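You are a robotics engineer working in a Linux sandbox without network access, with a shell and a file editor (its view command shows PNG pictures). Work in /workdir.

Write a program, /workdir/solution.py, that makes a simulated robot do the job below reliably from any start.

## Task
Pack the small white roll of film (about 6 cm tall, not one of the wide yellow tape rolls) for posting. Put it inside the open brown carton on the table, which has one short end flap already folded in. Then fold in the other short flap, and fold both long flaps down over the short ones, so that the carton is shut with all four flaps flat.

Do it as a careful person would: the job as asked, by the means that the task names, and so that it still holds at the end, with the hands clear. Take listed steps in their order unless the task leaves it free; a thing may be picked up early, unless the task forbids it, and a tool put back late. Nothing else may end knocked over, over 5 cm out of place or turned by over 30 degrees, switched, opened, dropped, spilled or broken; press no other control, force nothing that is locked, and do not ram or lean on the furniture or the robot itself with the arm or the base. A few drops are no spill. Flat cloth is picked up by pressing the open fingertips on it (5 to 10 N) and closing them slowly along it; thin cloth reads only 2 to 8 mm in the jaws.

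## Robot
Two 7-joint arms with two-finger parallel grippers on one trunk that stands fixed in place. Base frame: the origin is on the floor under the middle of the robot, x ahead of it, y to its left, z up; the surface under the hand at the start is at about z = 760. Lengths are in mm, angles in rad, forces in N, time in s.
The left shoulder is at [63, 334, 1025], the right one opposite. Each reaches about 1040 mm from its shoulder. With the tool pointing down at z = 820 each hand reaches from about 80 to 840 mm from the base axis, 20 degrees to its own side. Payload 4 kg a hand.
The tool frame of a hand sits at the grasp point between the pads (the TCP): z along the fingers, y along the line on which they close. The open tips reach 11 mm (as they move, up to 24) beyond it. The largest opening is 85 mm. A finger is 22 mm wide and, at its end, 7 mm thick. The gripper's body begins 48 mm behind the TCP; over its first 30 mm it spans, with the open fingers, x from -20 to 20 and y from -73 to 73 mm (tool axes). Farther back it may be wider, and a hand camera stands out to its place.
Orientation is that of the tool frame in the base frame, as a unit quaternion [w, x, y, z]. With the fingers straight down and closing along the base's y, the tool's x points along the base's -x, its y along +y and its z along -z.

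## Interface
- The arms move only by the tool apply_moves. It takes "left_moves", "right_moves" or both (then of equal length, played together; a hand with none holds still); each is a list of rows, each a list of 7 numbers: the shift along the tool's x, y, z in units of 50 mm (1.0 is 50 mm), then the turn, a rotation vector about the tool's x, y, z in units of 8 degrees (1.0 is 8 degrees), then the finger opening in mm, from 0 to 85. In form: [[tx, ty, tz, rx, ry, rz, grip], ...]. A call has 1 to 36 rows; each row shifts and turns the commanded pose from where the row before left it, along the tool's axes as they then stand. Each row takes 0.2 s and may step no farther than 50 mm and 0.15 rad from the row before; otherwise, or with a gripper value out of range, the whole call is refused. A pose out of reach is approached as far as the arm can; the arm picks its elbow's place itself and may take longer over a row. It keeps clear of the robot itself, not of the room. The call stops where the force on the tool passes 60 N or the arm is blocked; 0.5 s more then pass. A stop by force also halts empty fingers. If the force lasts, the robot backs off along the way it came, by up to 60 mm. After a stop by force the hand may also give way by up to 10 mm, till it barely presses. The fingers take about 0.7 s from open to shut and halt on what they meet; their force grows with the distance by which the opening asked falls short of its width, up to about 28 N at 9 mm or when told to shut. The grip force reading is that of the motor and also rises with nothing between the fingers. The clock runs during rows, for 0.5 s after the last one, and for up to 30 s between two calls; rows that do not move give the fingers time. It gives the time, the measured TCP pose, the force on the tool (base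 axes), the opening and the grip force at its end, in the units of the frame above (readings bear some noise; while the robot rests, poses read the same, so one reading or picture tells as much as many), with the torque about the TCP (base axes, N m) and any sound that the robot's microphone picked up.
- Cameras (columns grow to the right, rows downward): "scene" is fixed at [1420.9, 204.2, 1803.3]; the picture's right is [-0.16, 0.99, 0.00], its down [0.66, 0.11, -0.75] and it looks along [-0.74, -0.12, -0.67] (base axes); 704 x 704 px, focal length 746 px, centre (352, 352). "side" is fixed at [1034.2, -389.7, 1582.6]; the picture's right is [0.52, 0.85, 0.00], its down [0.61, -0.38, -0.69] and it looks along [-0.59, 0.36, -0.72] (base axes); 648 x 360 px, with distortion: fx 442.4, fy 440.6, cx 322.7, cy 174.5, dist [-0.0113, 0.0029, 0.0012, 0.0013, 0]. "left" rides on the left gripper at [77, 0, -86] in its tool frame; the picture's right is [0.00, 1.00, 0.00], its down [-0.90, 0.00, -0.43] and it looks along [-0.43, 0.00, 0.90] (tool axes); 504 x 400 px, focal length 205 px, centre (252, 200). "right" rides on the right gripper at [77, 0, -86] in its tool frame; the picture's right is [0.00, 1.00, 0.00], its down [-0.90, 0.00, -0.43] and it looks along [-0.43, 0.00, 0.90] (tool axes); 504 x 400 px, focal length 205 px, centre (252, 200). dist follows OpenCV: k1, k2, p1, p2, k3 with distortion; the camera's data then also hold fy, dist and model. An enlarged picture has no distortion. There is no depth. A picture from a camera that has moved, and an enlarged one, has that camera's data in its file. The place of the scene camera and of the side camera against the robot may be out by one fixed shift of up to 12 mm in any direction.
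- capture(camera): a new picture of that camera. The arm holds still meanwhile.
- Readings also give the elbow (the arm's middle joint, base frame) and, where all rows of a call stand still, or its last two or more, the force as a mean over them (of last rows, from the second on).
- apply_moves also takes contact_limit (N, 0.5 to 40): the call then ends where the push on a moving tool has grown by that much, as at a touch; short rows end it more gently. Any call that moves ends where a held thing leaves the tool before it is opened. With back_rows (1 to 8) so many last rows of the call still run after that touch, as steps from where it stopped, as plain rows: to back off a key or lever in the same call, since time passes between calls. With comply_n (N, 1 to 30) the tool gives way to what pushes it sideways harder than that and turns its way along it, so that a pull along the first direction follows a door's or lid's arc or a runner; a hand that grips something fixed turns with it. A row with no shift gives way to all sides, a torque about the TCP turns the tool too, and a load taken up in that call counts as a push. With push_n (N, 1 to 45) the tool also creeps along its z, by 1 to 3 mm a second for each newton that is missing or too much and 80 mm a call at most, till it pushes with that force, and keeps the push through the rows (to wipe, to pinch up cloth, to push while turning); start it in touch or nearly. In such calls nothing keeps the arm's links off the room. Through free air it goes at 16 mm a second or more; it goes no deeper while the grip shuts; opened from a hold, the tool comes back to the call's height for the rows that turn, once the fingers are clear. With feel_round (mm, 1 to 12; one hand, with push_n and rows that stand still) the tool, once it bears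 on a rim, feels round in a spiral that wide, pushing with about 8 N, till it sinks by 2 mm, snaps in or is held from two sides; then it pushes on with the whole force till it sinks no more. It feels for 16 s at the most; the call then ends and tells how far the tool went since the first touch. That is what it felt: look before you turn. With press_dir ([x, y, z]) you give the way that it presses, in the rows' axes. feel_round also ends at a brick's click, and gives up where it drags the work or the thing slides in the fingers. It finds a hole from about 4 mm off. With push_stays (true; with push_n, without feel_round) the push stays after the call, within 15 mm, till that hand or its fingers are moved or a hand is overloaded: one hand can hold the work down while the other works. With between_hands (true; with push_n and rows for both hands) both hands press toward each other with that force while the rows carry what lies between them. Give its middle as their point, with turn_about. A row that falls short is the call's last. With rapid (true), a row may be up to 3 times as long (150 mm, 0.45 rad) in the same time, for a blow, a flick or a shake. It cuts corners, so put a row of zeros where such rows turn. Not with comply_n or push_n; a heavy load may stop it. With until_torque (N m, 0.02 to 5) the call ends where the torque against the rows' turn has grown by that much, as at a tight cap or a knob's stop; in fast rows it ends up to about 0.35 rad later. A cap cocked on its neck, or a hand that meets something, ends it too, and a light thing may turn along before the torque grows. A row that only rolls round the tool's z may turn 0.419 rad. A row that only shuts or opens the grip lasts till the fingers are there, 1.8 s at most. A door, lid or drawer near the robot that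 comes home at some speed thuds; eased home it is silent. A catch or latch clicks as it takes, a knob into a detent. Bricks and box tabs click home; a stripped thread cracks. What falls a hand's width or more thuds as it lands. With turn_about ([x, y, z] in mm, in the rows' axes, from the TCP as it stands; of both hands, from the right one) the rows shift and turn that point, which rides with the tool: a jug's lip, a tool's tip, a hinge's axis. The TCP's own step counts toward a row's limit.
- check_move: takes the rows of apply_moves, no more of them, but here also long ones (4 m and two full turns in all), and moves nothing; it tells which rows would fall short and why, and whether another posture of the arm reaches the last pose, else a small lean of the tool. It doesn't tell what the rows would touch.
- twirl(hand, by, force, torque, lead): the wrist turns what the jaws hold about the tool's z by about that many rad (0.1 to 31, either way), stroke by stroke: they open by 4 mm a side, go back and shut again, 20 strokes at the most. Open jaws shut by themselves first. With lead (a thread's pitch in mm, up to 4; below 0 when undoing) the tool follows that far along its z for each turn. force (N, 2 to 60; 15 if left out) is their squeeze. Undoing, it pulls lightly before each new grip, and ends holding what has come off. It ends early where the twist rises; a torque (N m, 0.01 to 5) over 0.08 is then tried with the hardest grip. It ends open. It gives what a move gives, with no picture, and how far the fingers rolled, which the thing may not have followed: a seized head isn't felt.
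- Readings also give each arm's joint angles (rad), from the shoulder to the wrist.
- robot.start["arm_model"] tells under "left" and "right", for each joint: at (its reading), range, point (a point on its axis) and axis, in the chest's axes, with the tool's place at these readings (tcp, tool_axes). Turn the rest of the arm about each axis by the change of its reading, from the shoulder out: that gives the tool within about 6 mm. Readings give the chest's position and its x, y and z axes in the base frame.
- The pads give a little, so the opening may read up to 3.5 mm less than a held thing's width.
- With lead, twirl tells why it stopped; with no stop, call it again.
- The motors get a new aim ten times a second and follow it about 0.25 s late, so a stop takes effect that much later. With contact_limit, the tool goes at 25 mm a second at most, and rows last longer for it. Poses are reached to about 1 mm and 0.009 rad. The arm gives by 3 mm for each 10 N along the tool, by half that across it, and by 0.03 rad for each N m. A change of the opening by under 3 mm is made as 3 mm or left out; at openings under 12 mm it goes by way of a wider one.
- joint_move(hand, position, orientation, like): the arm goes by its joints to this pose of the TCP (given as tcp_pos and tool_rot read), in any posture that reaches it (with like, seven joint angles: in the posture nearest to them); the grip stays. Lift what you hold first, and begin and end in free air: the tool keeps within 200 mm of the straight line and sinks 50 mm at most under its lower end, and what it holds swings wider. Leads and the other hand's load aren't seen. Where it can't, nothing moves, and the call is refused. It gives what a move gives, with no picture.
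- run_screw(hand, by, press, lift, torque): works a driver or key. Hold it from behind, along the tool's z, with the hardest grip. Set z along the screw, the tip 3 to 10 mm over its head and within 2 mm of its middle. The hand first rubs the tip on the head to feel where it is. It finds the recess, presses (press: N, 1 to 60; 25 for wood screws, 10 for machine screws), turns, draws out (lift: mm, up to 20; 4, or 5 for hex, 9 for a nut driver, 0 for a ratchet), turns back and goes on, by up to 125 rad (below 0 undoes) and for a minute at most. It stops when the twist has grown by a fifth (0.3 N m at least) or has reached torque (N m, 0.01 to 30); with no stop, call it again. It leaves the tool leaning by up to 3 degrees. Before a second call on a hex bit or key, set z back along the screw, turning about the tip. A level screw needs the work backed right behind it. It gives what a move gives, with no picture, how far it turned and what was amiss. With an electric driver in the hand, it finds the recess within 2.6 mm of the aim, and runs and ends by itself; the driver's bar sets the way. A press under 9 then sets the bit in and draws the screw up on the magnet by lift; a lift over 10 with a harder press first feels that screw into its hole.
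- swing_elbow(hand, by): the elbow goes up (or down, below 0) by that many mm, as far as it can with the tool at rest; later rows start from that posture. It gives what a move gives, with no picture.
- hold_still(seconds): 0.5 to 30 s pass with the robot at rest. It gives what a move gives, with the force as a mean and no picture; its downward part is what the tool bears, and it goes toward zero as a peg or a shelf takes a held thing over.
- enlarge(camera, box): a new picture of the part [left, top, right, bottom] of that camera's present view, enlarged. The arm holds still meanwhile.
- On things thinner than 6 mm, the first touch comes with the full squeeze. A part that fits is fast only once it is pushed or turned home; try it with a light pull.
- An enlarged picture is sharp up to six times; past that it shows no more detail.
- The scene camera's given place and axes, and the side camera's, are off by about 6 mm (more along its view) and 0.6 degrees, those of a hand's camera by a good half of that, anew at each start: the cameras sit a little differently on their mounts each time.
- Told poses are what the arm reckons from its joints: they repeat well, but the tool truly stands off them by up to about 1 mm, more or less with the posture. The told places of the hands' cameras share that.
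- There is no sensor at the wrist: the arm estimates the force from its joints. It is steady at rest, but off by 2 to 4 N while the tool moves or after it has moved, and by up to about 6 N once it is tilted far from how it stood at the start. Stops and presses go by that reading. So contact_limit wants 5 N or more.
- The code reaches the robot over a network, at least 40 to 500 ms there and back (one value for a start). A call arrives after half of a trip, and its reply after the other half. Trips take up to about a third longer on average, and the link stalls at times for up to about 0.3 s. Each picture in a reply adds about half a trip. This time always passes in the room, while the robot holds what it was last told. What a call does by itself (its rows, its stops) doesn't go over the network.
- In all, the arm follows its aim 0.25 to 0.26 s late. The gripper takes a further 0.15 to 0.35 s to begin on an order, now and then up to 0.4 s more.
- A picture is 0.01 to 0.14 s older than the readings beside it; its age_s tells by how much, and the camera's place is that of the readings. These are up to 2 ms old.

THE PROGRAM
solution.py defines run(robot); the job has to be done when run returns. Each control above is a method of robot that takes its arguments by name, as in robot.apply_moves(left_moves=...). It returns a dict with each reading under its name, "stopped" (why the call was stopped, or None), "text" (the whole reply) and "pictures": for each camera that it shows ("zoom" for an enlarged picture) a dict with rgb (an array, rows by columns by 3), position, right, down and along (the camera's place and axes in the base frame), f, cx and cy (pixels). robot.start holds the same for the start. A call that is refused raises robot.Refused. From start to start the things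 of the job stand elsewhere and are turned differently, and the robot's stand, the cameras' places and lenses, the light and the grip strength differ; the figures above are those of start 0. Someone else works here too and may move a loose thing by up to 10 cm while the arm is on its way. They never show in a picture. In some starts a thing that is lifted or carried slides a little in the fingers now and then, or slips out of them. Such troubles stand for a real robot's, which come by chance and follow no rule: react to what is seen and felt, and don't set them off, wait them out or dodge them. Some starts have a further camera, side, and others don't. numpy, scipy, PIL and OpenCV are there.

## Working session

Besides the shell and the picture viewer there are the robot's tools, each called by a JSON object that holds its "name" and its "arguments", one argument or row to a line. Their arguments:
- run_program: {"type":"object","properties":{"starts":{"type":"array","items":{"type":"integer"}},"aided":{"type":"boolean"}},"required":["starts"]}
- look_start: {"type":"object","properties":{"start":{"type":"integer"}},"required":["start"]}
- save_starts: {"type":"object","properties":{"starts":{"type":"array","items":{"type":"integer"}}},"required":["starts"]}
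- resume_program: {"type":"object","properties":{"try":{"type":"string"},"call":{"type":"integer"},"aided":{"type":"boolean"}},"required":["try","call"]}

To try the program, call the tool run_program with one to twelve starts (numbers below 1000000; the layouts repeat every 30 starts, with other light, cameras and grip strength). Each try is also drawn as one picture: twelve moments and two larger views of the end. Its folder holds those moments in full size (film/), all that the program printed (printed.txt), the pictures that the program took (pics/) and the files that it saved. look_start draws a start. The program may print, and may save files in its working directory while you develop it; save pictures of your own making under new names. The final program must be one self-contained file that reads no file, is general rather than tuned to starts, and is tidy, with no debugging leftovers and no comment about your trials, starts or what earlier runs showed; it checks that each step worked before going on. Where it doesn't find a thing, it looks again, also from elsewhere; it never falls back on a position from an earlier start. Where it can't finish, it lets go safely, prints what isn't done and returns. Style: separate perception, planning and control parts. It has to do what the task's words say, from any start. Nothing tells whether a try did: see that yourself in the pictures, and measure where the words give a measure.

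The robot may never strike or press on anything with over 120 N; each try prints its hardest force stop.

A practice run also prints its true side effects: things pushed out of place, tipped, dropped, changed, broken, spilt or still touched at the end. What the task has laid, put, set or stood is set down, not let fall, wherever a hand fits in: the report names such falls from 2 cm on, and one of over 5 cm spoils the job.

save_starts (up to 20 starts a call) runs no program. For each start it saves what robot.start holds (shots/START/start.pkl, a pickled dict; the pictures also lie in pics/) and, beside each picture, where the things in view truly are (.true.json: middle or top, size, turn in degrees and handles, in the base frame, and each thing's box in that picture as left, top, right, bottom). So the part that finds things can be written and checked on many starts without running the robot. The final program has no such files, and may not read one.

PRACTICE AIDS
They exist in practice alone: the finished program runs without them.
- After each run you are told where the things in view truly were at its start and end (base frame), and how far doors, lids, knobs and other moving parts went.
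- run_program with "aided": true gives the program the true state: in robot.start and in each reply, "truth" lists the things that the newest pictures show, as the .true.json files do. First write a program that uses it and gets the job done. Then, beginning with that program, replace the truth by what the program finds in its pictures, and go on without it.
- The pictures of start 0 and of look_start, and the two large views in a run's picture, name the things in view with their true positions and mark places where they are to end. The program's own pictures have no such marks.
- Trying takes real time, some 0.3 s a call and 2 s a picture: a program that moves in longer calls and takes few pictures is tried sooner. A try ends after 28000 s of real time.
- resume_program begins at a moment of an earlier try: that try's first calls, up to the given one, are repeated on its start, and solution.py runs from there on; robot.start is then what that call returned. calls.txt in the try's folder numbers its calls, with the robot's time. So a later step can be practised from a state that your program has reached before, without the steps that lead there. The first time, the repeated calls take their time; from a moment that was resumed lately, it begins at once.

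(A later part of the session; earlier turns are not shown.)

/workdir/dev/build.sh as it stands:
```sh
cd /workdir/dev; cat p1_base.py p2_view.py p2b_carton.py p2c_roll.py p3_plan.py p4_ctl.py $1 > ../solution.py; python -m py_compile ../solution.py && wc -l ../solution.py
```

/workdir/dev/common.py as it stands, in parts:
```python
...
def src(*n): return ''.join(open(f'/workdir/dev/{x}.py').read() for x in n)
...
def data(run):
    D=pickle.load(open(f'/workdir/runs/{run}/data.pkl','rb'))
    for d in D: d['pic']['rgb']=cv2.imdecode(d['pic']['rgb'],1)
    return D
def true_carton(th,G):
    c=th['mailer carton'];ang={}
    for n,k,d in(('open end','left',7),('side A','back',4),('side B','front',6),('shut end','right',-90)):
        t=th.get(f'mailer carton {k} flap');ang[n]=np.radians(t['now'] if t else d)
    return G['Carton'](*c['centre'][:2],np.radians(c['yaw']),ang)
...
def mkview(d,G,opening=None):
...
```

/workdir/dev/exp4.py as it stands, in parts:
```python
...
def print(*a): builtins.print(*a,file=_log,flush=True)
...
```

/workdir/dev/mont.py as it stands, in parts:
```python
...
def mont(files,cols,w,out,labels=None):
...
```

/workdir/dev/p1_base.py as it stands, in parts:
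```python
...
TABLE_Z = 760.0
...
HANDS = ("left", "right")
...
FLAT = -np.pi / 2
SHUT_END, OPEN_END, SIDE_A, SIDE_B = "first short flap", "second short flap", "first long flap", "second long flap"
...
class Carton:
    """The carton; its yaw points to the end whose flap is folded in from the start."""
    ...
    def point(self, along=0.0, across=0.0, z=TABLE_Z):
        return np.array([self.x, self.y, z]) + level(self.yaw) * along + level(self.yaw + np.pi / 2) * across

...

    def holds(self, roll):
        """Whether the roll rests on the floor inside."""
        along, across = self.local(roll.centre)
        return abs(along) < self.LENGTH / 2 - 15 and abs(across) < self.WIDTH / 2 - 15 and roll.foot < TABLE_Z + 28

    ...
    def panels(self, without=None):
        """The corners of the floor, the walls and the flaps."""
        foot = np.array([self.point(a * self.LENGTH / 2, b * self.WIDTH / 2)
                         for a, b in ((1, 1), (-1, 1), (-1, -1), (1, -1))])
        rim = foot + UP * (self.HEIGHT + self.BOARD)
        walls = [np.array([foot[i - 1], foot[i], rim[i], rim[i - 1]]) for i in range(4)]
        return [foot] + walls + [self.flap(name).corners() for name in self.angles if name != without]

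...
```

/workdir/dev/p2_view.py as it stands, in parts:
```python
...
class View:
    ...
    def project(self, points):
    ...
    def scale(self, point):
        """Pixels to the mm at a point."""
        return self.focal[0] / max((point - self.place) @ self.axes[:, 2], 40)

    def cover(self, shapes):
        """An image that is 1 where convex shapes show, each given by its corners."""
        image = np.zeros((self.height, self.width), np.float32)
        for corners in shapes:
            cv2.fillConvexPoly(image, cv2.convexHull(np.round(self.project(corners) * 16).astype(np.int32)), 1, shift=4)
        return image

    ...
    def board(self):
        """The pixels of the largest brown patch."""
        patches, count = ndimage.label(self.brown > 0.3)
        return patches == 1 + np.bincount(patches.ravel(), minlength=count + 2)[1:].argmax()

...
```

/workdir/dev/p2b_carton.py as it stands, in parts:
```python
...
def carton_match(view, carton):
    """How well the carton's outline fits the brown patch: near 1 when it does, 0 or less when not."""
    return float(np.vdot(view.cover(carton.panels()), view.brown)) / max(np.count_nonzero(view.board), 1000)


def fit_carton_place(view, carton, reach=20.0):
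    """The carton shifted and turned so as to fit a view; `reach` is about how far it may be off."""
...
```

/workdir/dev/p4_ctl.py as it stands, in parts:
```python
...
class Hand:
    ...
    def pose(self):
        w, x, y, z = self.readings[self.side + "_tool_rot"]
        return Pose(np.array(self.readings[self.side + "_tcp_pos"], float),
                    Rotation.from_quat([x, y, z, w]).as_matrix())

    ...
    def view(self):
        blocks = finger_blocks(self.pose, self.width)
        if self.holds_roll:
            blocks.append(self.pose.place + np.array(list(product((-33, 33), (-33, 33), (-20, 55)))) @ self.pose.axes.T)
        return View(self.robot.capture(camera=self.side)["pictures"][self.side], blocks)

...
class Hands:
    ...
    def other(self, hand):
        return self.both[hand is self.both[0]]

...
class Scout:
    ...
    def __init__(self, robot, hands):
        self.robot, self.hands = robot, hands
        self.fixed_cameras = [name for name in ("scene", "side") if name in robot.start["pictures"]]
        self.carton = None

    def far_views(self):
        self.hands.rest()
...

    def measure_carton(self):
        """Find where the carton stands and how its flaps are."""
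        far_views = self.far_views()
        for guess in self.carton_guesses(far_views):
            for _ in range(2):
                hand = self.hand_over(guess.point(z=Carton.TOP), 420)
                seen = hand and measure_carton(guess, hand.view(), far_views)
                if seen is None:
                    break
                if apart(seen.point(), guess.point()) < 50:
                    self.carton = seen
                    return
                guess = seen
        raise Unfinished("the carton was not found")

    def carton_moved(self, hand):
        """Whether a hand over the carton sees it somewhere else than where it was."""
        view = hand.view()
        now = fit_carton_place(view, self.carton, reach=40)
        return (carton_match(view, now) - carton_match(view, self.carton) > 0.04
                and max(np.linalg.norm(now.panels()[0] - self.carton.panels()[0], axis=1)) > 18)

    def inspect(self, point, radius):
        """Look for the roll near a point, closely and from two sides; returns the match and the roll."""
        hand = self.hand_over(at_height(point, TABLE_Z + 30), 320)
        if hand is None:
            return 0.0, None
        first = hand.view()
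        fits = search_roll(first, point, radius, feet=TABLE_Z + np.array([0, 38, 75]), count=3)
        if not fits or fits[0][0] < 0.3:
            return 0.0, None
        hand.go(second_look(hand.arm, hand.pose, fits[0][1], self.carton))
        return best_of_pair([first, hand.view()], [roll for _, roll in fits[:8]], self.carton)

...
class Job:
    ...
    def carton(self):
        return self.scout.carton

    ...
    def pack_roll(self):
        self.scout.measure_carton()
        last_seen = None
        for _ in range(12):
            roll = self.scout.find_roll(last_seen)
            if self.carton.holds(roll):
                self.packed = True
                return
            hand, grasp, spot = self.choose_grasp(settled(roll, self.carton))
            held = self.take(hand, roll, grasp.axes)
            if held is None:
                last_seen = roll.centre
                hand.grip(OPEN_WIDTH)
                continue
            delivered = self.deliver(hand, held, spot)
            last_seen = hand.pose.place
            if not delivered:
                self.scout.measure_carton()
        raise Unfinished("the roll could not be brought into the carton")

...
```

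```bash
cd /workdir; cat dev/p2c_roll.py dev/p3_plan.py
```

```text
# ======================================================================================
# Perception: the roll, by its outline, bore, sheen and pale colour; bare table to set it on
# ======================================================================================

class RollSketches:
    """How many supposed rolls would show in a view, and how well the picture bears each of them out."""

    def __init__(self, view, centres, axes, slack):
        sight = view.place - centres
        rise = (sight * axes).sum(axis=1, keepdims=True)
        axes, rise = axes * np.where(rise < 0, -1, 1), abs(rise)
        across = sight - rise * axes + [1e-3, 2e-3, 0]
        self.view, self.centres = view, centres
        self.frame = np.stack([unit(across), np.cross(axes, unit(across)), axes], axis=1)
        self.graze = np.arccos(np.minimum(Roll.RADIUS / np.linalg.norm(across, axis=1, keepdims=True), 0.99))
        self.end_on = (rise - Roll.HEIGHT / 2) / np.linalg.norm(sight, axis=1, keepdims=True)
        self.edges = view.edges(slack * view.scale(centres.mean(axis=0)))

    def pixels(self, radius, angle, height):
        """Pixels of points on the rolls; angle 0 faces the camera, and height 1 is the nearer end."""
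        local = np.broadcast_arrays(radius * np.cos(angle), radius * np.sin(angle), height * Roll.HEIGHT / 2)
        return self.view.project(self.centres[:, None] + np.stack(local, axis=-1) @ self.frame)

    def light(self, radius, angle, height):
        return sample(self.view.colour[0], self.pixels(radius, angle, height))

    def edge_fit(self, loop, parts):
        """For each part of closed curves, how well the picture's edges run along it."""
        dx, dy = np.moveaxis(np.roll(loop, -1, axis=1) - np.roll(loop, 1, axis=1), 2, 0)
        length = np.sqrt(dx * dx + dy * dy + 1e-6)
        cosine, sine, free = np.moveaxis(sample(self.edges, loop), 2, 0)
        fit = (cosine * (dy * dy - dx * dx) - sine * 2 * dx * dy) / length
        shown = np.maximum(free, 0.5) * length
        return np.array([fit[:, part].sum(axis=1) / shown[:, part].sum(axis=1) for part in parts])

    def outline(self):
        """The far rim, one flank, the near rim and the other flank as one closed curve."""
        arc, line = np.linspace(0, 1, 13), np.linspace(-1, 1, 6)[1:-1]
        near_rim = self.graze + arc * np.where(self.end_on > 0, 2 * (np.pi - self.graze), -2 * self.graze)
        angles = np.hstack([self.graze * (2 * arc - 1), self.graze + 0 * line, near_rim, 0 * line - self.graze])
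        return self.pixels(Roll.RADIUS, angles, np.hstack([0 * arc - 1, line, 0 * arc + 1, -line]))

    def end_cue(self):
        """A dark round bore in an evenly lit end face."""
        ring = np.linspace(0, 2 * np.pi, 12, endpoint=False)[None]
        face, hole = self.light(20.0, ring, 1), self.light(8.0, ring, 1)
        darker = ramp((face - hole) / (face + 0.05), 0.1, 0.5).mean(axis=1)
        uneven = ramp(face.std(axis=1) / (face.mean(axis=1) + 0.05), 0.15, 0.4)
        return self.edge_fit(self.pixels(Roll.BORE, ring, 1), [slice(None)])[0] + darker - uneven

    def side_cue(self):
        """A bright line along the axis, and the same shading from end to end."""
        around = self.graze * np.linspace(-0.7, 0.7, 21)
        shade = np.log(0.1 + np.array([self.light(Roll.RADIUS, around, height) for height in (-0.65, 0.0, 0.65)]))
        dark = ramp(np.median(shade[1], axis=1), np.log(0.6), np.log(0.4))
        shade -= shade.mean(axis=2, keepdims=True)
        sheen = np.median(shade[..., 3:-3] - np.maximum(shade[..., :-6], shade[..., 6:]), axis=0).max(axis=1)
        return ramp(sheen, 0, 0.08) - ramp(np.sqrt(shade.var(axis=0).mean(axis=1)), 0.03, 0.11) - dark

    def match(self):
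        """About 0.7 for the roll itself, and under 0.5 for other things."""
        outline = self.outline()
        whole, *parts = self.edge_fit(outline, [slice(None), slice(0, 13), slice(13, 17), slice(17, 30), slice(30, 34)])
        inner = 0.8 * outline[:, ::2] + 0.2 * outline.mean(axis=1, keepdims=True)
        free = sample(self.view.free, inner)
        pale = (sample(self.view.pale, inner) * free).sum(axis=1) / np.maximum(free.sum(axis=1), 8)
        from_end = 0.4 * whole + 0.3 * self.end_cue()
        from_side = 0.65 * whole + 0.25 * np.min(parts, axis=0) + 0.15 * self.side_cue() + 0.05
        share = ramp(self.end_on[:, 0], 0.2, 0.55)
        return ramp(pale, 0.25, 0.7) * (share * from_end + (1 - share) * from_side)


def roll_match(views, centres, axes, slack):
    """How well supposed rolls fit some views, if they may be off by about `slack`."""
    return np.mean([RollSketches(view, centres, axes, slack).match() for view in views], axis=0)


def fit_roll(views, roll, reach=5.0):
    """How well the roll fits the views at best, and where it then is; its height takes two views."""
    moves = np.array(list(product((0, -1, 1), (0, -1, 1), (0, -1, 1) if len(views) > 1 else (0,),
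                                  (0,) if roll.stands else (0, -1, 1))), float)
    for size in reach * 0.75 ** np.arange(10):
        centres = roll.centre + size * moves[:, :3] * [1, 1, 1.5]
        axes = Rotation.from_rotvec(moves[:, 3:] * UP * size / 35).apply(roll.axis)
        match = roll_match(views, centres, axes, max(size / 2, 1.2))
        roll = Roll(centres[match.argmax()], axes[match.argmax()])
    return float(match.max()), roll


def search_roll(view, around, radius, feet=(TABLE_Z,), count=4):
    """Fits of the roll within `radius` of a point, standing or lying at the heights `feet`; the best first."""
    stances = [(5.0, Roll.HEIGHT / 2, np.array([UP])),
               (6.5, Roll.RADIUS, np.array([level(angle) for angle in np.radians(np.arange(0, 180, 15))]))]
    guesses = []
    for foot, (step, rise, axes) in product(feet, stances):
        grid = level_grid(at_height(around, foot + rise), radius, step)
        pixels, patch = view.project(grid), (2 * round(Roll.RADIUS / step) + 1,) * 2
        pale = cv2.blur(sample(view.pale * view.free, pixels), patch)
        busy = cv2.blur(np.linalg.norm(sample(view.edges(1.0), pixels)[..., :2], axis=2), patch)
        cells = np.argwhere((pale > 0.45) & (busy > 0.06) & (grid[..., 0] > NEAREST_X))
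        best, best_axis = np.zeros(pale.shape), np.zeros(grid.shape)
        for first in range(0, len(cells), 3000):
            batch = tuple(cells[first:first + 3000].T)
            match = np.array([roll_match([view], grid[batch], np.tile(axis, (len(batch[0]), 1)), step / 2.8)
                              for axis in axes])
            best[batch], best_axis[batch] = match.max(axis=0), axes[match.argmax(axis=0)]
        peaks = map(tuple, np.argwhere((best == ndimage.maximum_filter(best, 5)) & (best > 0.15)))
        guesses += [Roll(grid[peak], best_axis[peak]) for peak in sorted(peaks, key=lambda peak: -best[peak])[:count]]
    return sorted((fit_roll([view], guess, reach=4) for guess in guesses), key=lambda fit: -fit[0])


def support_under(roll, carton):
    """The height of the table or of the part of the carton that the roll rests on; None if it is neither."""
    heights = (TABLE_Z + Carton.FLOOR, Carton.TOP + 2) if carton.distance(roll.centre) == 0 else (TABLE_Z + 1,)
    return next((z for z in heights if abs(roll.foot - z) < 14), None)


def settled(roll, carton):
    """The roll at the exact height of what it rests on, where that is known."""
    support = support_under(roll, carton)
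    return roll if support is None else Roll(roll.centre + UP * (support - roll.foot), roll.axis)


def best_of_pair(views, guesses, carton):
    """The best fit of the roll to two views; a fit at an odd height counts for less."""
    fits = [fit_roll(views, guess, reach=6) for guess in guesses]
    fits = [(match - 0.08 * (support_under(roll, carton) is None), roll) for match, roll in fits]
    return max(fits, key=lambda fit: fit[0])


def track_roll(views, roll):
    """The roll in the last of some views, if it is still about where it was; else None."""
    match, now = fit_roll(views[-1:], roll)
    if len(views) > 1:
        joint_match, joint = fit_roll(views, now, reach=3)
        match, now = max((match - 0.08, now), (joint_match, joint), key=lambda fit: fit[0])
    return now if match > (0.36 if roll.stands else 0.2) else None


def bare_spots(view, around, carton):
    """Spots of bare table near a point, with room for the roll and a hand; the roomiest first."""
    step = 5.0
    grid = level_grid(at_height(around, TABLE_Z), 330, step)
    pixels = view.project(grid)
    light = sample(view.colour[0], pixels)
    taken = 1 - sample(view.pale * view.free, pixels) * ramp(light, 0.45, 0.62)
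    marked = ramp(ndimage.gaussian_gradient_magnitude(light, 0.8), 0.006, 0.02)

    def share(image, radius):
        disc = cv2.getStructuringElement(cv2.MORPH_ELLIPSE, (2 * round(radius / step) + 1,) * 2)
        return cv2.filter2D(np.float32(image), -1, np.float32(disc / disc.sum()), borderType=cv2.BORDER_REPLICATE)

    cost = 3 * share(taken, 80) + share(taken, 150) + share(marked, 40) + np.linalg.norm(grid - around, axis=2) / 2000
    usable = (share(taken, 45) < 0.2) & (carton.distance(grid) > 85)
    spots = []
    for spot in grid[usable][np.argsort(cost[usable])]:
        if len(spots) < 40 and all(apart(spot, other) > 28 for other in spots):
            spots.append(spot)
    return spots


# ======================================================================================
# Planning: grasps, places to set the roll down, strokes that fold the flaps, viewpoints
# ======================================================================================

TRAVEL_Z = 1080.0           # the hands travel this high, well over the standing flaps
GRIP_DEPTH = 16.0           # the TCP lies this far under the roll's top
GRIP_WIDTH, RELEASE_WIDTH = 40.0, 76.0
PRESS_RADIUS = 91.0         # a flap is pressed home this far from its crease
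LEANS = np.radians([0, 8, 16, 24, 32, 40, 48, 56])


def grasp_pose(roll, axes):
    rise = Roll.HEIGHT / 2 - GRIP_DEPTH if roll.stands else 3.0
    return Pose(roll.centre + UP * rise, axes)


def heights(pose, top, count=4):
    return [pose.at_height(z) for z in np.linspace(pose.place[2], top, count)]


def grasp_axes(roll, outward):
    """Tool axes that fit the roll, the plainest first."""
    options = []
    for lean in (*LEANS, *-LEANS[1:4]):
        cost = lean if lean >= 0 else 0.7 - lean
        if roll.stands:
            options += [(cost + 0.35 * abs(offset), pointing_down(outward + offset, lean, outward + offset))
                        for offset in np.radians(np.arange(-150, 151, 15))]
            continue
        for quarter in range(4):
            for skew in (0.0, 0.22, -0.22):
                heading = bearing(roll.axis) + quarter * np.pi / 2 + skew
                offset = np.arccos(np.cos(heading - outward))
                for cant in (0.0, 0.25, -0.25) if quarter % 2 == 0 else (0.0,):
                    axes = turn(level(heading), cant) @ pointing_down(heading, lean, heading)
                    options.append((cost + 0.35 * offset + 3 * abs(skew) + 1.5 * abs(cant), axes))
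    return [axes for _, axes in sorted(options, key=lambda option: option[0])]


def grasps(arm, roll, carton, failed=(), count=12):
    """Grasps that an arm can make on the roll, unlike the `failed` ones; the plainest first, tight ones last."""
    obstacles = carton.surface()
    obstacles = obstacles[np.linalg.norm(obstacles - roll.centre, axis=1) < 400]
    roomy, tight = [], []
    for axes in grasp_axes(roll, arm.towards(roll.centre)):
        grasp = grasp_pose(roll, axes)
        way = heights(grasp, grasp.place[2] + 180, 6)
        if all(abs(axes[:, 1] @ other.axes[:, 1]) < 0.85 for other in failed) and arm.reaches(way[::5]):
            room = min(clearance(pose, OPEN_WIDTH, obstacles) for pose in way)
            (roomy if room > 12 else tight).append((room, grasp))
        if len(roomy) == count:
            break
    tight.sort(key=lambda option: -option[0])
    return [grasp for room, grasp in roomy + tight if room > 0][:count]


def moved_grasp(grasp, roll, foot, by):
    """Where the hand is once the roll rests on the point `foot`, turned about the upright `by`."""
    spin = turn(UP, by)
    return Pose(foot + spin @ (grasp.place - at_height(roll.centre, roll.foot)), spin @ grasp.axes)


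def plan_into_carton(arm, grasp, roll, carton, least_room):
    """The roomiest pose in which the hand sets the roll on the carton's floor, or None."""
    obstacles = carton.surface()
    radius = Roll.RADIUS if roll.stands else np.hypot(Roll.RADIUS, Roll.HEIGHT / 2)
    walls = np.array([Carton.LENGTH, Carton.WIDTH]) / 2 - Carton.BOARD
    best, best_score = None, -np.inf
    for along in (-30, -55, -80):
        for across in (0, 25, -25, 50, -50):
            foot = carton.point(along, across, TABLE_Z + Carton.FLOOR)
            roll_room = min(walls[0] + along, walls[0] - Flap.LENGTH - along, walls[1] - abs(across)) - radius
            for offset in np.radians([0, 20, -20, 45, -45, 75, -75]):
                pose = moved_grasp(grasp, roll, foot, arm.towards(foot) + offset - bearing(grasp.axes[:, 0]))
                way = heights(pose, TRAVEL_Z, 6)
                if min(roll_room, 40) - 3 * abs(offset) <= best_score or not arm.reaches(way):
                    continue
                room = min(roll_room, 40, *(clearance(p, RELEASE_WIDTH, obstacles) for p in way[:4]))
                if room >= least_room and room - 3 * abs(offset) > best_score:
                    best, best_score = pose, room - 3 * abs(offset)
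    return best


def plan_packing(arm, roll, carton, failed=()):
    """A grasp with which an arm can take the roll and set it into the carton, or None."""
    tried = []
    for grasp in grasps(arm, roll, carton, failed):
        steepness = round(-grasp.axes[2, 2], 3)
        if steepness not in tried:
            tried.append(steepness)
            if plan_into_carton(arm, grasp, roll, carton, least_room=20) is not None:
                return grasp
    return None


def plan_onto_table(arm, grasp, roll, spot, carton, least_room=30.0):
    """The pose in which the hand sets the roll on a spot of the table, or None."""
    obstacles = carton.surface()
    for offset in np.radians([0, 25, -25, 50, -50]):
        pose = moved_grasp(grasp, roll, spot, arm.towards(spot) + offset - bearing(grasp.axes[:, 0]))
        way = heights(pose, TRAVEL_Z)
        if arm.reaches(way) and min(clearance(p, OPEN_WIDTH, obstacles) for p in way) > least_room:
            return pose
    return None


def plan_relay(giver, taker, roll, spots, carton, failed=()):
    """A grasp, and the first of the spots from which the other arm can pack the roll, or None."""
    options = grasps(giver, roll, carton, failed)
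    for spot in spots:
        grasp = next((g for g in options if plan_onto_table(giver, g, roll, spot, carton) is not None), None)
        there = Roll(spot + UP * (roll.centre[2] - roll.foot), roll.axis)
        if grasp is not None and plan_packing(taker, there, carton) is not None:
            return grasp, spot
    return None


def carrying_height(start, goal, carton):
    """The least height at which the hand takes the roll from one pose to another, clear of the carton."""
    obstacles = carton.surface()
    for z in np.arange(max(start.place[2], goal.place[2]) + 100, TRAVEL_Z, 15):
        way = [Pose(at_height(place, z), axes) for place in np.linspace(start.place, goal.place, 12)
               for axes in (start.axes, goal.axes)]
        below = obstacles[obstacles[:, 2] > z - 85, :2]
        if all(clearance(pose, RELEASE_WIDTH, obstacles) > 25
               and np.linalg.norm(below - pose.place[:2], axis=1).min(initial=99) > 60 for pose in way):
            return z
    return TRAVEL_Z


def fingertip_on(flap, angle, axes, radius):
    """The pose in which the shut fingertips touch the flap's outer face when it stands at `angle`."""
    face = flap.face(angle)
    offset = Carton.BOARD / 2 + abs(face @ axes[:, :2]) @ SHUT_TIP[:2]
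    return Pose(flap.hinge + flap.span(angle) * radius + face * offset - axes[:, 2] * SHUT_TIP[2], axes)


def plan_fold(arm, carton, name):
    """The poses along which the fingertips push a flap from behind it to just short of flat, or None."""
    flap = carton.flap(name)
    others, everything = carton.surface(without=name), carton.surface()
    outward = arm.towards(flap.hinge)
    best, best_score = None, -np.inf
    for lean in LEANS:
        for offset in np.radians([0, 25, -25, 50, -50, 75, -75]):
            axes = pointing_down(outward + offset, lean, outward)
            for lead in (35, 50, 65, 80):
                cost = 20 * lean + 4 * abs(offset) + lead / 20
                if 25 - cost <= best_score:
                    continue
                arc = np.linspace([flap.angle, Flap.LENGTH - 17], [FLAT + 0.09, PRESS_RADIUS], 12)
                stroke = [fingertip_on(flap, angle, axes, radius) for angle, radius in arc]
                stroke.insert(0, stroke[0].shifted(flap.face(min(flap.angle, 0.0)) * lead))
                way_in, way_out = heights(stroke[0], TRAVEL_Z), heights(stroke[-1], TRAVEL_Z)
                if not arm.reaches(way_in + stroke[::2] + way_out):
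                    continue
                room = min(25, *(clearance(pose, 0, everything) for pose in way_in),
                           *(clearance(pose, 0, others) for pose in stroke[:-1:2] + way_out[1:]))
                if room > 6 and room - cost > best_score:
                    best, best_score = stroke, room - cost
    return best


def look_pose(arm, target, distance):
    """A pose from which the hand's camera looks at a point from above, as steeply as the arm can."""
    outward = arm.towards(target)
    for lean in np.radians([16, 24, 32, 40, 48, 8, 0, 56, 64]):
        for back in (0.0, 0.25, 0.5, 0.8):
            sight = UP * distance - level(outward) * distance * back
            axes = pointing_down(outward, lean, outward)
            pose = Pose(target + sight - axes @ CAMERA, axes)
            if back <= lean and arm.slack(pose) > 0:
                return pose
    return None


def second_look(arm, first, roll, carton):
    """A pose beside the first, from which the camera sees the roll from another side; if it lies, its end."""
    eye = first.place + first.axes @ CAMERA
    obstacles = carton.surface() - roll.centre
    best, best_merit = first, 0.0
    for angle, length in product(np.radians(np.arange(0, 360, 22.5)), (60, 110, 170)):
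        sight = at_height(level(angle) * length, eye[2] - roll.centre[2])
        pose = first.shifted(roll.centre + sight - eye)
        x, y, z = -sight @ pose.axes
        off_line = obstacles - np.outer(np.maximum(obstacles @ unit(sight), 0), unit(sight))
        merit = min(apart(pose.place, first.place), 130) + abs(sight @ roll.axis) * (not roll.stands)
        merit += 12 * min(np.linalg.norm(off_line[obstacles[:, 2] > 25], axis=1).min(initial=40), 40)
        if merit > best_merit and -0.58 < x / z < 0.16 and abs(y / z) < 0.7 and arm.slack(pose) > 0:
            best, best_merit = pose, merit
    return best


def rest_pose(arm):
    """A pose on the arm's own side, out of the other arm's and the cameras' way."""
    outward = np.sign(arm.shoulder[1]) * 0.9
    return Pose(at_height(arm.shoulder + level(outward) * 360, 1180), pointing_down(outward, 0.2, outward))
```

```bash
cd /workdir; cat dev/spy.py dev/common.py dev/mont.py; ls runs; ls runs/010_start7; tail -40 runs/010_start7/log.txt | cut -c1-200
```

```text
import pickle,builtins,time as _time
_log=open('log.txt','w')
def log(*a): builtins.print(*a,file=_log,flush=True)
np.set_printoptions(precision=1,suppress=True,linewidth=200)
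def _fmt(o):
    if isinstance(o,Roll): return f"Roll{o.centre}{'S' if o.stands else 'L%d'%np.degrees(bearing(o.axis))}"
    if isinstance(o,Carton): return f"Carton({o.x:.0f},{o.y:.0f},{np.degrees(o.yaw):.0f},{np.degrees(list(o.angles.values())).round()})"
    if isinstance(o,Pose): return f"Pose{o.place.round()}lean{np.degrees(np.arccos(-o.axes[2,2].clip(-1,1))):.0f}"
    if isinstance(o,Hand): return o.side
    if isinstance(o,(list,tuple)): return '['+', '.join(_fmt(x) for x in o[:4])+']'
    if isinstance(o,float): return f'{o:.2f}'
    return str(o)
_tag=['start']
def _wrap(owner,name):
    f=getattr(owner,name) if owner else globals()[name]
    def g(*a,**k):
        t=_time.process_time()
        if owner: _tag.append(name)
        try: r=f(*a,**k)
        finally:
            if owner: _tag.pop()
        log(f'{name} -> {_fmt(r)} ({_time.process_time()-t:.1f}s)');return r
    if owner: setattr(owner,name,g)
    else: globals()[name]=g
for _n in('measure_carton','search_roll','best_of_pair','track_roll','bare_spots','carrying_height','plan_fold'): _wrap(None,_n)
for _n in('carton_moved','inspect','find_roll','measure_carton'): _wrap(Scout,_n)
for _n in('choose_grasp','take','deliver','set_down','fold','put_back'): _wrap(Job,_n)
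class Spy:
    def __init__(s,r): s.r=r;s.start=r.start;s.Refused=r.Refused;s.truth={};s.n=0;s.data=[];s.note(r.start,'start',{})
    def note(s,o,name,kw):
        now={t['name']:t for t in o.get('truth',[]) or []};s.truth.update(now)
        r=now.get('white film roll')
        if name in('apply_moves','joint_move'):
            h=kw.get('hand') or ('left' if 'left_moves' in kw else 'right')
            log('     ',s.n,name[:5],o['time_s'],h,o[h+'_tcp_pos'],'w',o[h+'_width'],o[h+'_finger_force'],'F',o[h+'_force'],(r['centre'],r['tilt']) if r else '',(o['stopped'] or '')[:70],[l[:80] for l in o['text'].split('\n') if not l.startswith(('left','right','chest','time','stopped'))] or '')
        for c,p in (o.get('pictures') or {}).items():
            if name=='capture': log('     ',s.n,'pic',c,len(s.data),(r['centre'],r['tilt'],r['yaw']) if r else '')
            s.data.append(dict(n=s.n,cam=kw.get('camera',c),pic={**p,'rgb':cv2.imencode('.png',p['rgb'])[1]},truth=dict(s.truth),fresh=list(now),tag=_tag[-1],width=o.get(c+'_width')))
    def __getattr__(s,name):
        def f(**kw):
            s.n+=1;o=getattr(s.r,name)(**kw);s.note(o,name,kw);return o
        return f
_run=run
def run(robot):
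    robot=Spy(robot)
    try: _run(robot)
    finally:
        with open('data.pkl','wb') as f: pickle.dump(robot.data,f)
import pickle,json,glob,time,sys,os
sys.path.insert(0,'/workdir/dev')
from mont import mont
def load(s):
    th={}
    for f in glob.glob(f'/workdir/shots/{s}/pics/*.true.json'):
        for t in json.load(open(f))['things']: th[t['name']]=t
    return pickle.load(open(f'/workdir/shots/{s}/start.pkl','rb')),th
def src(*n): return ''.join(open(f'/workdir/dev/{x}.py').read() for x in n)
import cv2,numpy as np
def data(run):
    D=pickle.load(open(f'/workdir/runs/{run}/data.pkl','rb'))
    for d in D: d['pic']['rgb']=cv2.imdecode(d['pic']['rgb'],1)
    return D
def true_carton(th,G):
    c=th['mailer carton'];ang={}
    for n,k,d in(('open end','left',7),('side A','back',4),('side B','front',6),('shut end','right',-90)):
        t=th.get(f'mailer carton {k} flap');ang[n]=np.radians(t['now'] if t else d)
    return G['Carton'](*c['centre'][:2],np.radians(c['yaw']),ang)
def true_roll(th,G):
    t=th['white film roll']
    return G['Roll'](np.array(t['centre']),G['UP'] if t['tilt']<30 or t['tilt']>150 else G['level'](np.radians(t['yaw']+90)))
RUNS=sorted(os.path.basename(os.path.dirname(f)) for f in glob.glob('/workdir/runs/00[678]*/data.pkl') if os.path.getsize(f)>1000)
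def mkview(d,G,opening=None):
    p=d['pic']
    if d['cam'] not in('left','right'): return G['View'](p)
    A=np.column_stack([p['right'],p['down'],p['along']]);T=np.column_stack([[0,1,0],[-.9026,0,-.4305],[-.4305,0,.9026]])
    ax=A@T.T;pose=G['Pose'](np.array(p['position'])-ax@[77,0,-86],ax)
    o=opening if opening is not None else {'over':57,'held':57,'lost0':50,'side A':0,'open end':0,'side B':0,'released':76,'released2':76}.get(d['tag'],85)
    v=G['View'](p,G['finger_blocks'](pose,o));v.pose=pose
    return v
import cv2,numpy as np,sys
def mont(files,cols,w,out,labels=None):
    ims=[]
    for i,f in enumerate(files):
        im=cv2.imread(f) if isinstance(f,str) else f
        im=cv2.resize(im,(w,int(im.shape[0]*w/im.shape[1])),interpolation=cv2.INTER_AREA)
        cv2.putText(im,str(labels[i] if labels else i),(5,20),0,0.7,(0,255,255),2)
        ims.append(im)
    h=max(i.shape[0] for i in ims)
    ims=[np.pad(i,((0,h-i.shape[0]),(0,0),(0,0))) for i in ims]
    while len(ims)%cols: ims.append(ims[0]*0)
    cv2.imwrite(out,np.vstack([np.hstack(ims[i:i+cols]) for i in range(0,len(ims),cols)]))
if __name__=='__main__':
    mont(sys.argv[4:],int(sys.argv[2]),int(sys.argv[3]),sys.argv[1])
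003_start0
004_start0
005_start1
005_start12
005_start3
005_start5
005_start6
005_start7
006_start10
006_start11
006_start13
006_start14
006_start15
006_start16
006_start2
006_start25
006_start28
006_start4
006_start8
006_start9
007_start17
007_start18
007_start20
007_start21
008_start17
008_start19
008_start22
008_start23
008_start24
009_start0
009_start10
010_start11
010_start25
010_start26
010_start27
010_start29
010_start33
010_start36
010_start44
010_start47
010_start7
calls.txt
data.pkl
film
film.png
log.txt
pics
printed.txt
solution.py
      165 joint 349.6 right [666.2, -517.2, 1148.4] w 0.0 25.5 F [0.5, -0.7, -1.4] ([661.0, -464.0, 797.0], 0)  
      166 apply 351.9 right [666.2, -517.1, 1148.5] w 85.3 0.1 F [0.5, -0.7, -1.4] ([661.0, -464.0, 797.0], 0)  
      167 pic right 58 ([661.0, -464.0, 797.0], 0, -178.0)
measure_carton -> Carton(715,-532,308,[-90. -90.   9.   4.]) (2.1s)
measure_carton -> None (2.2s)
plan_fold -> [Pose[ 861. -406.  958.]lean32, Pose[ 822. -437.  958.]lean32, Pose[ 810. -446.  960.]lean32, Pose[ 799. -455.  960.]lean32] (0.2s)
      168 apply 356.8 right [666.2, -517.1, 1148.5] w 0.0 26.5 F [0.7, -0.5, -1.4] ([661.0, -464.0, 797.0], 0)  
      169 joint 358.7 right [860.8, -405.9, 1079.6] w 0.0 26.5 F [0.5, -0.3, -2.0] ([661.0, -464.0, 797.0], 0)  
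      170 pic right 59 ([661.0, -464.0, 797.0], 0, -178.0)
carton_moved -> True (0.1s)
fold -> None (0.3s)
      171 joint 362.7 right [283.6, -612.9, 1180.2] w 0.0 26.1 F [1.4, -0.9, -0.6] ([661.0, -464.0, 797.0], 0)  
      172 pic scene 60 ([661.0, -464.0, 797.0], 0, -178.0)
      173 pic side 61 ([661.0, -464.0, 797.0], 0, -178.0)
      174 joint 366.2 right [666.8, -517.2, 1147.4] w 0.0 25.9 F [1.0, 0.0, -1.3] ([661.0, -464.0, 797.0], 0)  
      175 apply 368.4 right [666.6, -517.3, 1148.2] w 84.8 0.0 F [1.4, -0.1, -0.9] ([661.0, -464.0, 797.0], 0)  
      176 pic right 62 ([661.0, -464.0, 797.0], 0, -178.0)
measure_carton -> Carton(714,-531,308,[-90. -90.   9.   4.]) (2.0s)
measure_carton -> None (2.1s)
plan_fold -> [Pose[ 860. -405.  958.]lean32, Pose[ 821. -436.  958.]lean32, Pose[ 809. -445.  960.]lean32, Pose[ 798. -454.  960.]lean32] (0.2s)
      177 apply 373.3 right [666.6, -517.3, 1148.2] w 0.0 27.8 F [1.5, -0.3, -0.9] ([661.0, -464.0, 797.0], 0)  
      178 joint 375.1 right [860.8, -405.2, 1080.6] w 0.0 27.4 F [0.0, -0.7, -0.7] ([661.0, -464.0, 797.0], 0)  
      179 pic right 63 ([661.0, -464.0, 797.0], 0, -178.0)
carton_moved -> True (0.1s)
fold -> None (0.3s)
      180 joint 379.7 right [284.4, -611.8, 1179.5] w 0.0 27.3 F [0.5, 1.2, -2.5] ([661.0, -464.0, 797.0], 0)  
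      181 pic scene 64 ([661.0, -464.0, 797.0], 0, -178.0)
      182 pic side 65 ([661.0, -464.0, 797.0], 0, -178.0)
      183 joint 383.2 right [666.6, -516.3, 1147.5] w 0.0 27.5 F [0.8, -1.4, -0.5] ([661.0, -464.0, 797.0], 0)  
      184 apply 385.3 right [666.7, -516.5, 1148.3] w 85.3 0.1 F [1.0, -0.6, -0.2] ([661.0, -464.0, 797.0], 0)  
      185 pic right 66 ([661.0, -464.0, 797.0], 0, -178.0)
measure_carton -> Carton(715,-532,308,[-90. -90.   9.   4.]) (1.8s)
measure_carton -> None (1.9s)
plan_fold -> [Pose[ 861. -406.  958.]lean32, Pose[ 822. -436.  958.]lean32, Pose[ 810. -445.  960.]lean32, Pose[ 799. -454.  960.]lean32] (0.1s)
      186 apply 389.9 right [666.7, -516.4, 1148.2] w 0.0 27.1 F [1.0, -0.6, 0.1] ([661.0, -464.0, 797.0], 0)  
      187 joint 392.6 right [860.9, -406.0, 1080.5] w 0.0 26.7 F [0.1, 0.0, -2.6] ([661.0, -464.0, 797.0], 0)  
      188 pic right 67 ([661.0, -464.0, 797.0], 0, -178.0)
carton_moved -> True (0.1s)
fold -> None (0.3s)
      189 joint 397.1 right [284.1, -611.7, 1180.0] w 0.0 27.6 F [1.2, -0.9, 0.1] ([661.0, -464.0, 797.0], 0)  
```

```bash
cd /workdir/dev; cat > t14.py <<'E'
from common import *
exec(src('p1_base','p2_view','p2b_carton','p2c_roll','p3_plan'))
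D=data('010_start7')
d=D[39];print(d['tag'],d['cam'],d['truth'].keys())
v=mkview(d,globals(),0)
c=Carton(715,-532,np.radians(308),{SHUT_END:FLAT,OPEN_END:FLAT,SIDE_A:np.radians(9),SIDE_B:np.radians(4)})
now=fit_carton_place(v,c,reach=40)
print(now,carton_match(v,now),carton_match(v,c),v.board.sum())
im=v.rgb[...,::-1].copy()
for cc,col in((c,(0,255,0)),(now,(0,0,255))):
    for p in cc.panels(): cv2.polylines(im,[np.int32(v.project(p))],True,col,1)
b=np.uint8(np.dstack([(v.brown+1)*127]*3))
mont([im,b],2,700,'a.png')
E
python t14.py
```

```text
carton_moved right dict_keys(['white film roll', 'mailer carton', 'mailer carton left flap', 'mailer carton front flap', 'mailer carton back flap', 'mailer carton right flap', 'black divider board', 'black grip box', 'small white box', 'mat grip pack', 'orange crayon marker', 'white ballpoint pen', 'pack of kraft tags', 'grey doormat', 'dispatch pad', 'shipping label', 'amber parcel tape', 'yellow parcel tape', 'used grey mailer', 'gel corner pad', 'label E 318 42 backing', 'tape dispenser', 'stapler arm'])
Carton(x=np.float64(702.9701217727727), y=np.float64(-543.4250333844049), yaw=np.float64(5.475190163650105), angles={'first short flap': -1.5707963267948966, 'second short flap': -1.5707963267948966, 'first long flap': np.float64(0.15707963267948966), 'second long flap': np.float64(0.06981317007977318)}) 0.8646447701921216 0.7786930924554781 2583
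```

View /workdir/dev/a.png

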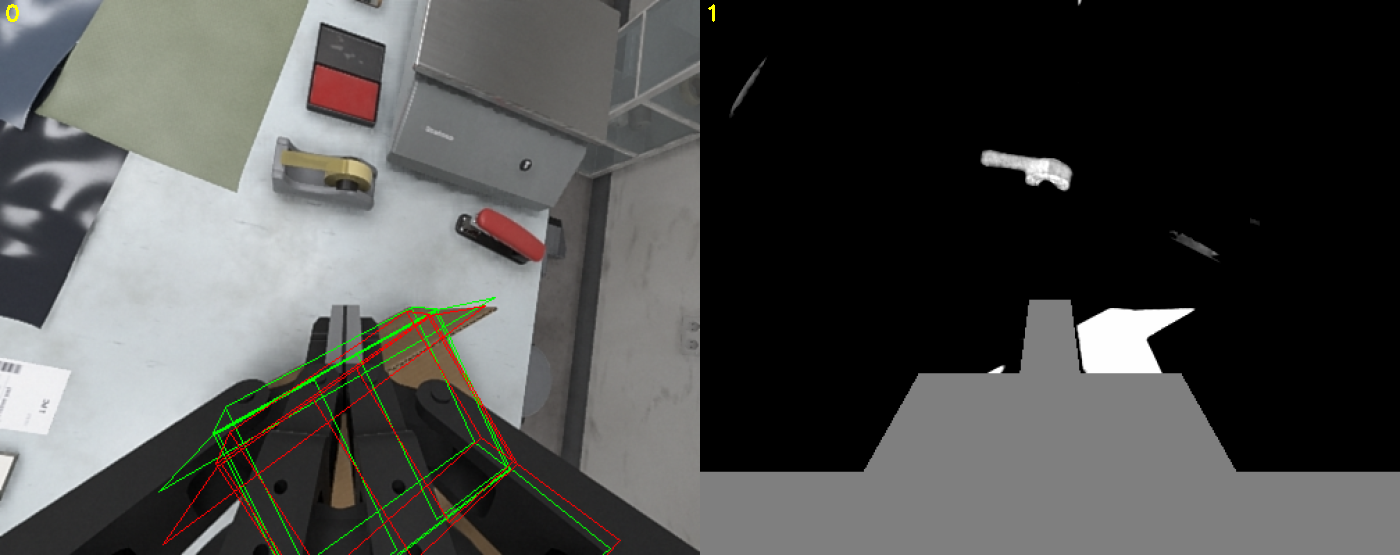

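```bash
cd /workdir/dev; python - <<'E'
s=open('common.py').read()
s=s.replace("(('open end','left',7),('side A','back',4),('side B','front',6),('shut end','right',-90))","((G['SHUT_END'],'right',-90),(G['OPEN_END'],'left',7),(G['SIDE_A'],'back',4),(G['SIDE_B'],'front',6))")
s=s.replace("o=opening if opening is not None else","o=opening if opening is not None else d['width'] if d.get('width') is not None else")
s=s.replace("v=G['View'](p,G['finger_blocks'](pose,o));v.pose=pose","""bl=G['finger_blocks'](pose,o)
    if 48<o<70: bl.append(pose.place+np.array(list(G['product']((-33,33),(-33,33),(-20,55))))@ax.T)
    v=G['View'](p,bl);v.pose=pose""")
open('common.py','w').write(s)
E
cat > t15.py <<'E'
from common import *
exec(src('p1_base','p2_view','p2b_carton','p2c_roll','p3_plan'))
def gap(view,carton):
    change = view.cover(fit_carton_place(view, carton, reach=40).panels()) - view.cover(carton.panels())
    borne_out = change * view.brown > 0.3
    return 2*ndimage.distance_transform_edt(borne_out).max()/view.scale(carton.point(z=Carton.TOP+60))
rng=np.random.default_rng(0)
for run in sorted(os.path.basename(os.path.dirname(f)) for f in glob.glob('/workdir/runs/0[01][09]*/data.pkl')):
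    D=data(run);k=0
    for i,d in enumerate(D):
        if d['tag']!='carton_moved':continue
        k+=1
        if k>5:break
        v=mkview(d,globals());c=true_carton(d['truth'],globals())
        out=[]
        for r in(0,8,8,12,30,30,50,80):
            a=rng.uniform(0,7);cc=replace(c,x=c.x+r*np.cos(a),y=c.y+r*np.sin(a),yaw=c.yaw+rng.normal()*0.015)
            out.append(round(gap(v,cc)))
        print(run,i,round(d['width']),v.board.sum(),out)
E
python t15.py
```

```text
Traceback (most recent call last):
  File "/workdir/dev/t15.py", line 19, in <module>
    print(run,i,round(d['width']),v.board.sum(),out)
                ~~~~~^^^^^^^^^^^^
TypeError: type NoneType doesn't define __round__ method
```

```bash
cd /workdir/dev; sed -i "s/v=mkview(d,globals());c=/w=57 if d['truth']['white film roll']['centre'][2]>850 else 0;v=mkview(d,globals(),w);c=/; s/round(d\['width'\])/w/" t15.py; python t15.py
python - <<'E'
s=open('/workdir/dev/spy.py').read()
s=s.replace("width=o.get(c+'_width')","width=s.w.get(c)").replace("s.n=0;","s.n=0;s.w={};").replace("        r=now.get('white film roll')","        r=now.get('white film roll');s.w.update({h:o[h+'_width'] for h in HANDS if h+'_width' in o})")
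open('/workdir/dev/spy.py','w').write(s)
E
```

```text
009_start0 14 57 44044 [8, 16, 13, 15, 47, 44, 59, 151]
009_start0 20 0 24589 [6, 9, 25, 13, 47, 63, 43, 66]
009_start0 24 0 30402 [4, 10, 8, 17, 30, 28, 37, 57]
009_start0 28 0 13844 [8, 14, 19, 8, 33, 32, 54, 66]
009_start10 20 57 70087 [10, 14, 14, 28, 45, 40, 80, 150]
009_start10 26 0 34087 [18, 21, 20, 11, 56, 55, 101, 192]
009_start10 30 0 11001 [7, 14, 10, 18, 31, 38, 47, 66]
009_start10 34 0 31512 [6, 10, 10, 15, 27, 30, 44, 63]
010_start11 44 57 34821 [7, 11, 11, 25, 41, 51, 67, 120]
010_start11 50 0 21097 [5, 19, 22, 23, 55, 38, 110, 180]
010_start11 54 0 34528 [5, 13, 6, 24, 32, 42, 62, 58]
010_start11 58 0 11121 [3, 12, 11, 14, 31, 34, 52, 72]
010_start25 20 57 71998 [6, 18, 13, 18, 14, 21, 90, 151]
010_start25 26 0 49557 [24, 17, 16, 24, 28, 30, 47, 60]
010_start25 30 0 4596 [4, 12, 9, 13, 29, 25, 38, 55]
010_start25 34 0 33019 [6, 7, 12, 12, 35, 26, 46, 90]
010_start26 20 57 45153 [18, 15, 23, 31, 46, 35, 86, 156]
010_start26 26 0 2502 [12, 19, 19, 27, 25, 47, 51, 77]
010_start26 30 0 28400 [17, 9, 4, 6, 54, 33, 78, 193]
010_start26 34 0 25776 [12, 6, 21, 25, 39, 29, 62, 85]
010_start27 20 57 63507 [25, 37, 36, 37, 85, 81, 76, 154]
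010_start27 26 0 6975 [11, 19, 19, 15, 27, 33, 46, 101]
010_start27 30 0 45729 [5, 13, 20, 17, 45, 31, 36, 104]
010_start27 34 0 17561 [11, 11, 10, 21, 34, 34, 54, 76]
010_start29 20 57 65522 [18, 34, 24, 21, 64, 47, 84, 176]
010_start29 26 0 3329 [13, 12, 5, 10, 35, 32, 56, 89]
010_start29 30 0 41153 [12, 21, 30, 27, 47, 41, 54, 101]
010_start29 34 0 27993 [11, 15, 6, 32, 37, 42, 67, 65]
010_start33 20 57 68752 [10, 33, 17, 24, 49, 43, 135, 23]
010_start33 26 0 13897 [10, 13, 9, 19, 46, 46, 29, 73]
010_start33 30 0 37422 [6, 9, 12, 16, 36, 33, 59, 105]
010_start33 34 0 13697 [10, 17, 19, 23, 32, 38, 58, 82]
010_start36 20 57 64431 [13, 21, 17, 24, 92, 109, 82, 97]
010_start36 26 0 2836 [12, 15, 19, 9, 48, 38, 32, 73]
010_start36 30 0 30634 [16, 8, 8, 16, 28, 50, 47, 89]
010_start36 34 0 24124 [10, 22, 3, 22, 30, 28, 44, 96]
010_start44 20 57 73357 [6, 18, 4, 27, 31, 13, 21, 55]
010_start44 26 0 44369 [9, 16, 6, 7, 33, 31, 56, 57]
010_start44 30 0 38305 [5, 8, 11, 9, 27, 22, 36, 52]
010_start44 34 0 11309 [4, 10, 6, 16, 31, 28, 51, 71]
010_start47 24 57 71229 [5, 11, 20, 23, 52, 53, 85, 115]
010_start47 30 0 31407 [7, 17, 21, 22, 71, 42, 92, 165]
010_start47 34 0 11201 [7, 12, 7, 12, 34, 30, 49, 65]
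010_start47 38 0 31008 [4, 12, 8, 13, 25, 32, 37, 73]
010_start7 29 57 73476 [11, 25, 6, 5, 44, 35, 23, 130]
010_start7 35 0 49152 [5, 9, 12, 17, 42, 46, 57, 89]
010_start7 39 0 2583 [11, 11, 13, 19, 27, 19, 37, 51]
010_start7 43 0 2616 [4, 6, 13, 11, 26, 23, 37, 51]
010_start7 47 0 2525 [12, 11, 16, 17, 26, 27, 33, 53]
```

```bash
cd /workdir/dev; python - <<'E'
s=open('p1_base.py').read()
s=s.replace('''    def holds(self, roll):''','''    def shift_from(self, other):
        """How far the corner that differs most lies from that of another carton."""
        return float(np.linalg.norm(self.panels()[0] - other.panels()[0], axis=1).max())

    def holds(self, roll):''')
open('p1_base.py','w').write(s)
s=open('p2b_carton.py').read()
s=s.rstrip('\n')+'''


def shows_elsewhere(view, carton):
    """Whether a view, which may show only a part of the carton, has it clearly in another place."""
    now = fit_carton_place(view, carton, reach=40)
    borne_out = (view.cover(now.panels()) - view.cover(carton.panels())) * view.brown > 0.3
    gap = 2 * ndimage.distance_transform_edt(borne_out).max() / view.scale(carton.point(z=Carton.TOP + 60))
    return gap > 22 and now.shift_from(carton) > 18 and carton_match(view, now) > carton_match(view, carton) + 0.04

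'''
open('p2b_carton.py','w').write(s)
s=open('p4_ctl.py').read()
a=s.index('    def carton_moved');b=s.index('    def inspect')
s=s[:a]+'''    def carton_moved(self, hand):
        """Whether a hand over the carton sees it elsewhere; an alarm that measuring disproved is not repeated."""
        disproved = self.doubted is not None and self.carton.shift_from(self.doubted) < 12
        moved = not disproved and shows_elsewhere(hand.view(), self.carton)
        self.doubted = self.carton if moved else None
        return moved

'''+s[b:]
s=s.replace("        self.carton = None\n","        self.carton = None\n        self.doubted = None\n")
s=s.replace("def measure_carton(self):","def locate_carton(self):").replace("scout.measure_carton()","scout.locate_carton()")
open('p4_ctl.py','w').write(s)
s=open('p2c_roll.py').read()
s=s.replace("    heights = (TABLE_Z + Carton.FLOOR","    supports = (TABLE_Z + Carton.FLOOR").replace("for z in heights if","for z in supports if")
open('p2c_roll.py','w').write(s)
s=open('spy.py').read()
s=s.replace("'find_roll','measure_carton')","'find_roll','locate_carton')")
open('spy.py','w').write(s)
E
sed -i 's/out.append(round(gap(v,cc)))/out.append(int(shows_elsewhere(v,cc)))/' t15.py; python t15.py | awk '{print $5,$6,$7,$8,$9,$10,$11,$12}' | tr -d '[],' | awk '{for(i=1;i<=NF;i++)s[i]+=$i;n++}END{for(i=1;i<=8;i++)printf "%d/%d ",s[i],n}'
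sh build.sh spy.py
```

```text
0/49 1/49 1/49 8/49 48/49 45/49 48/49 49/49 1304 ../solution.py
```

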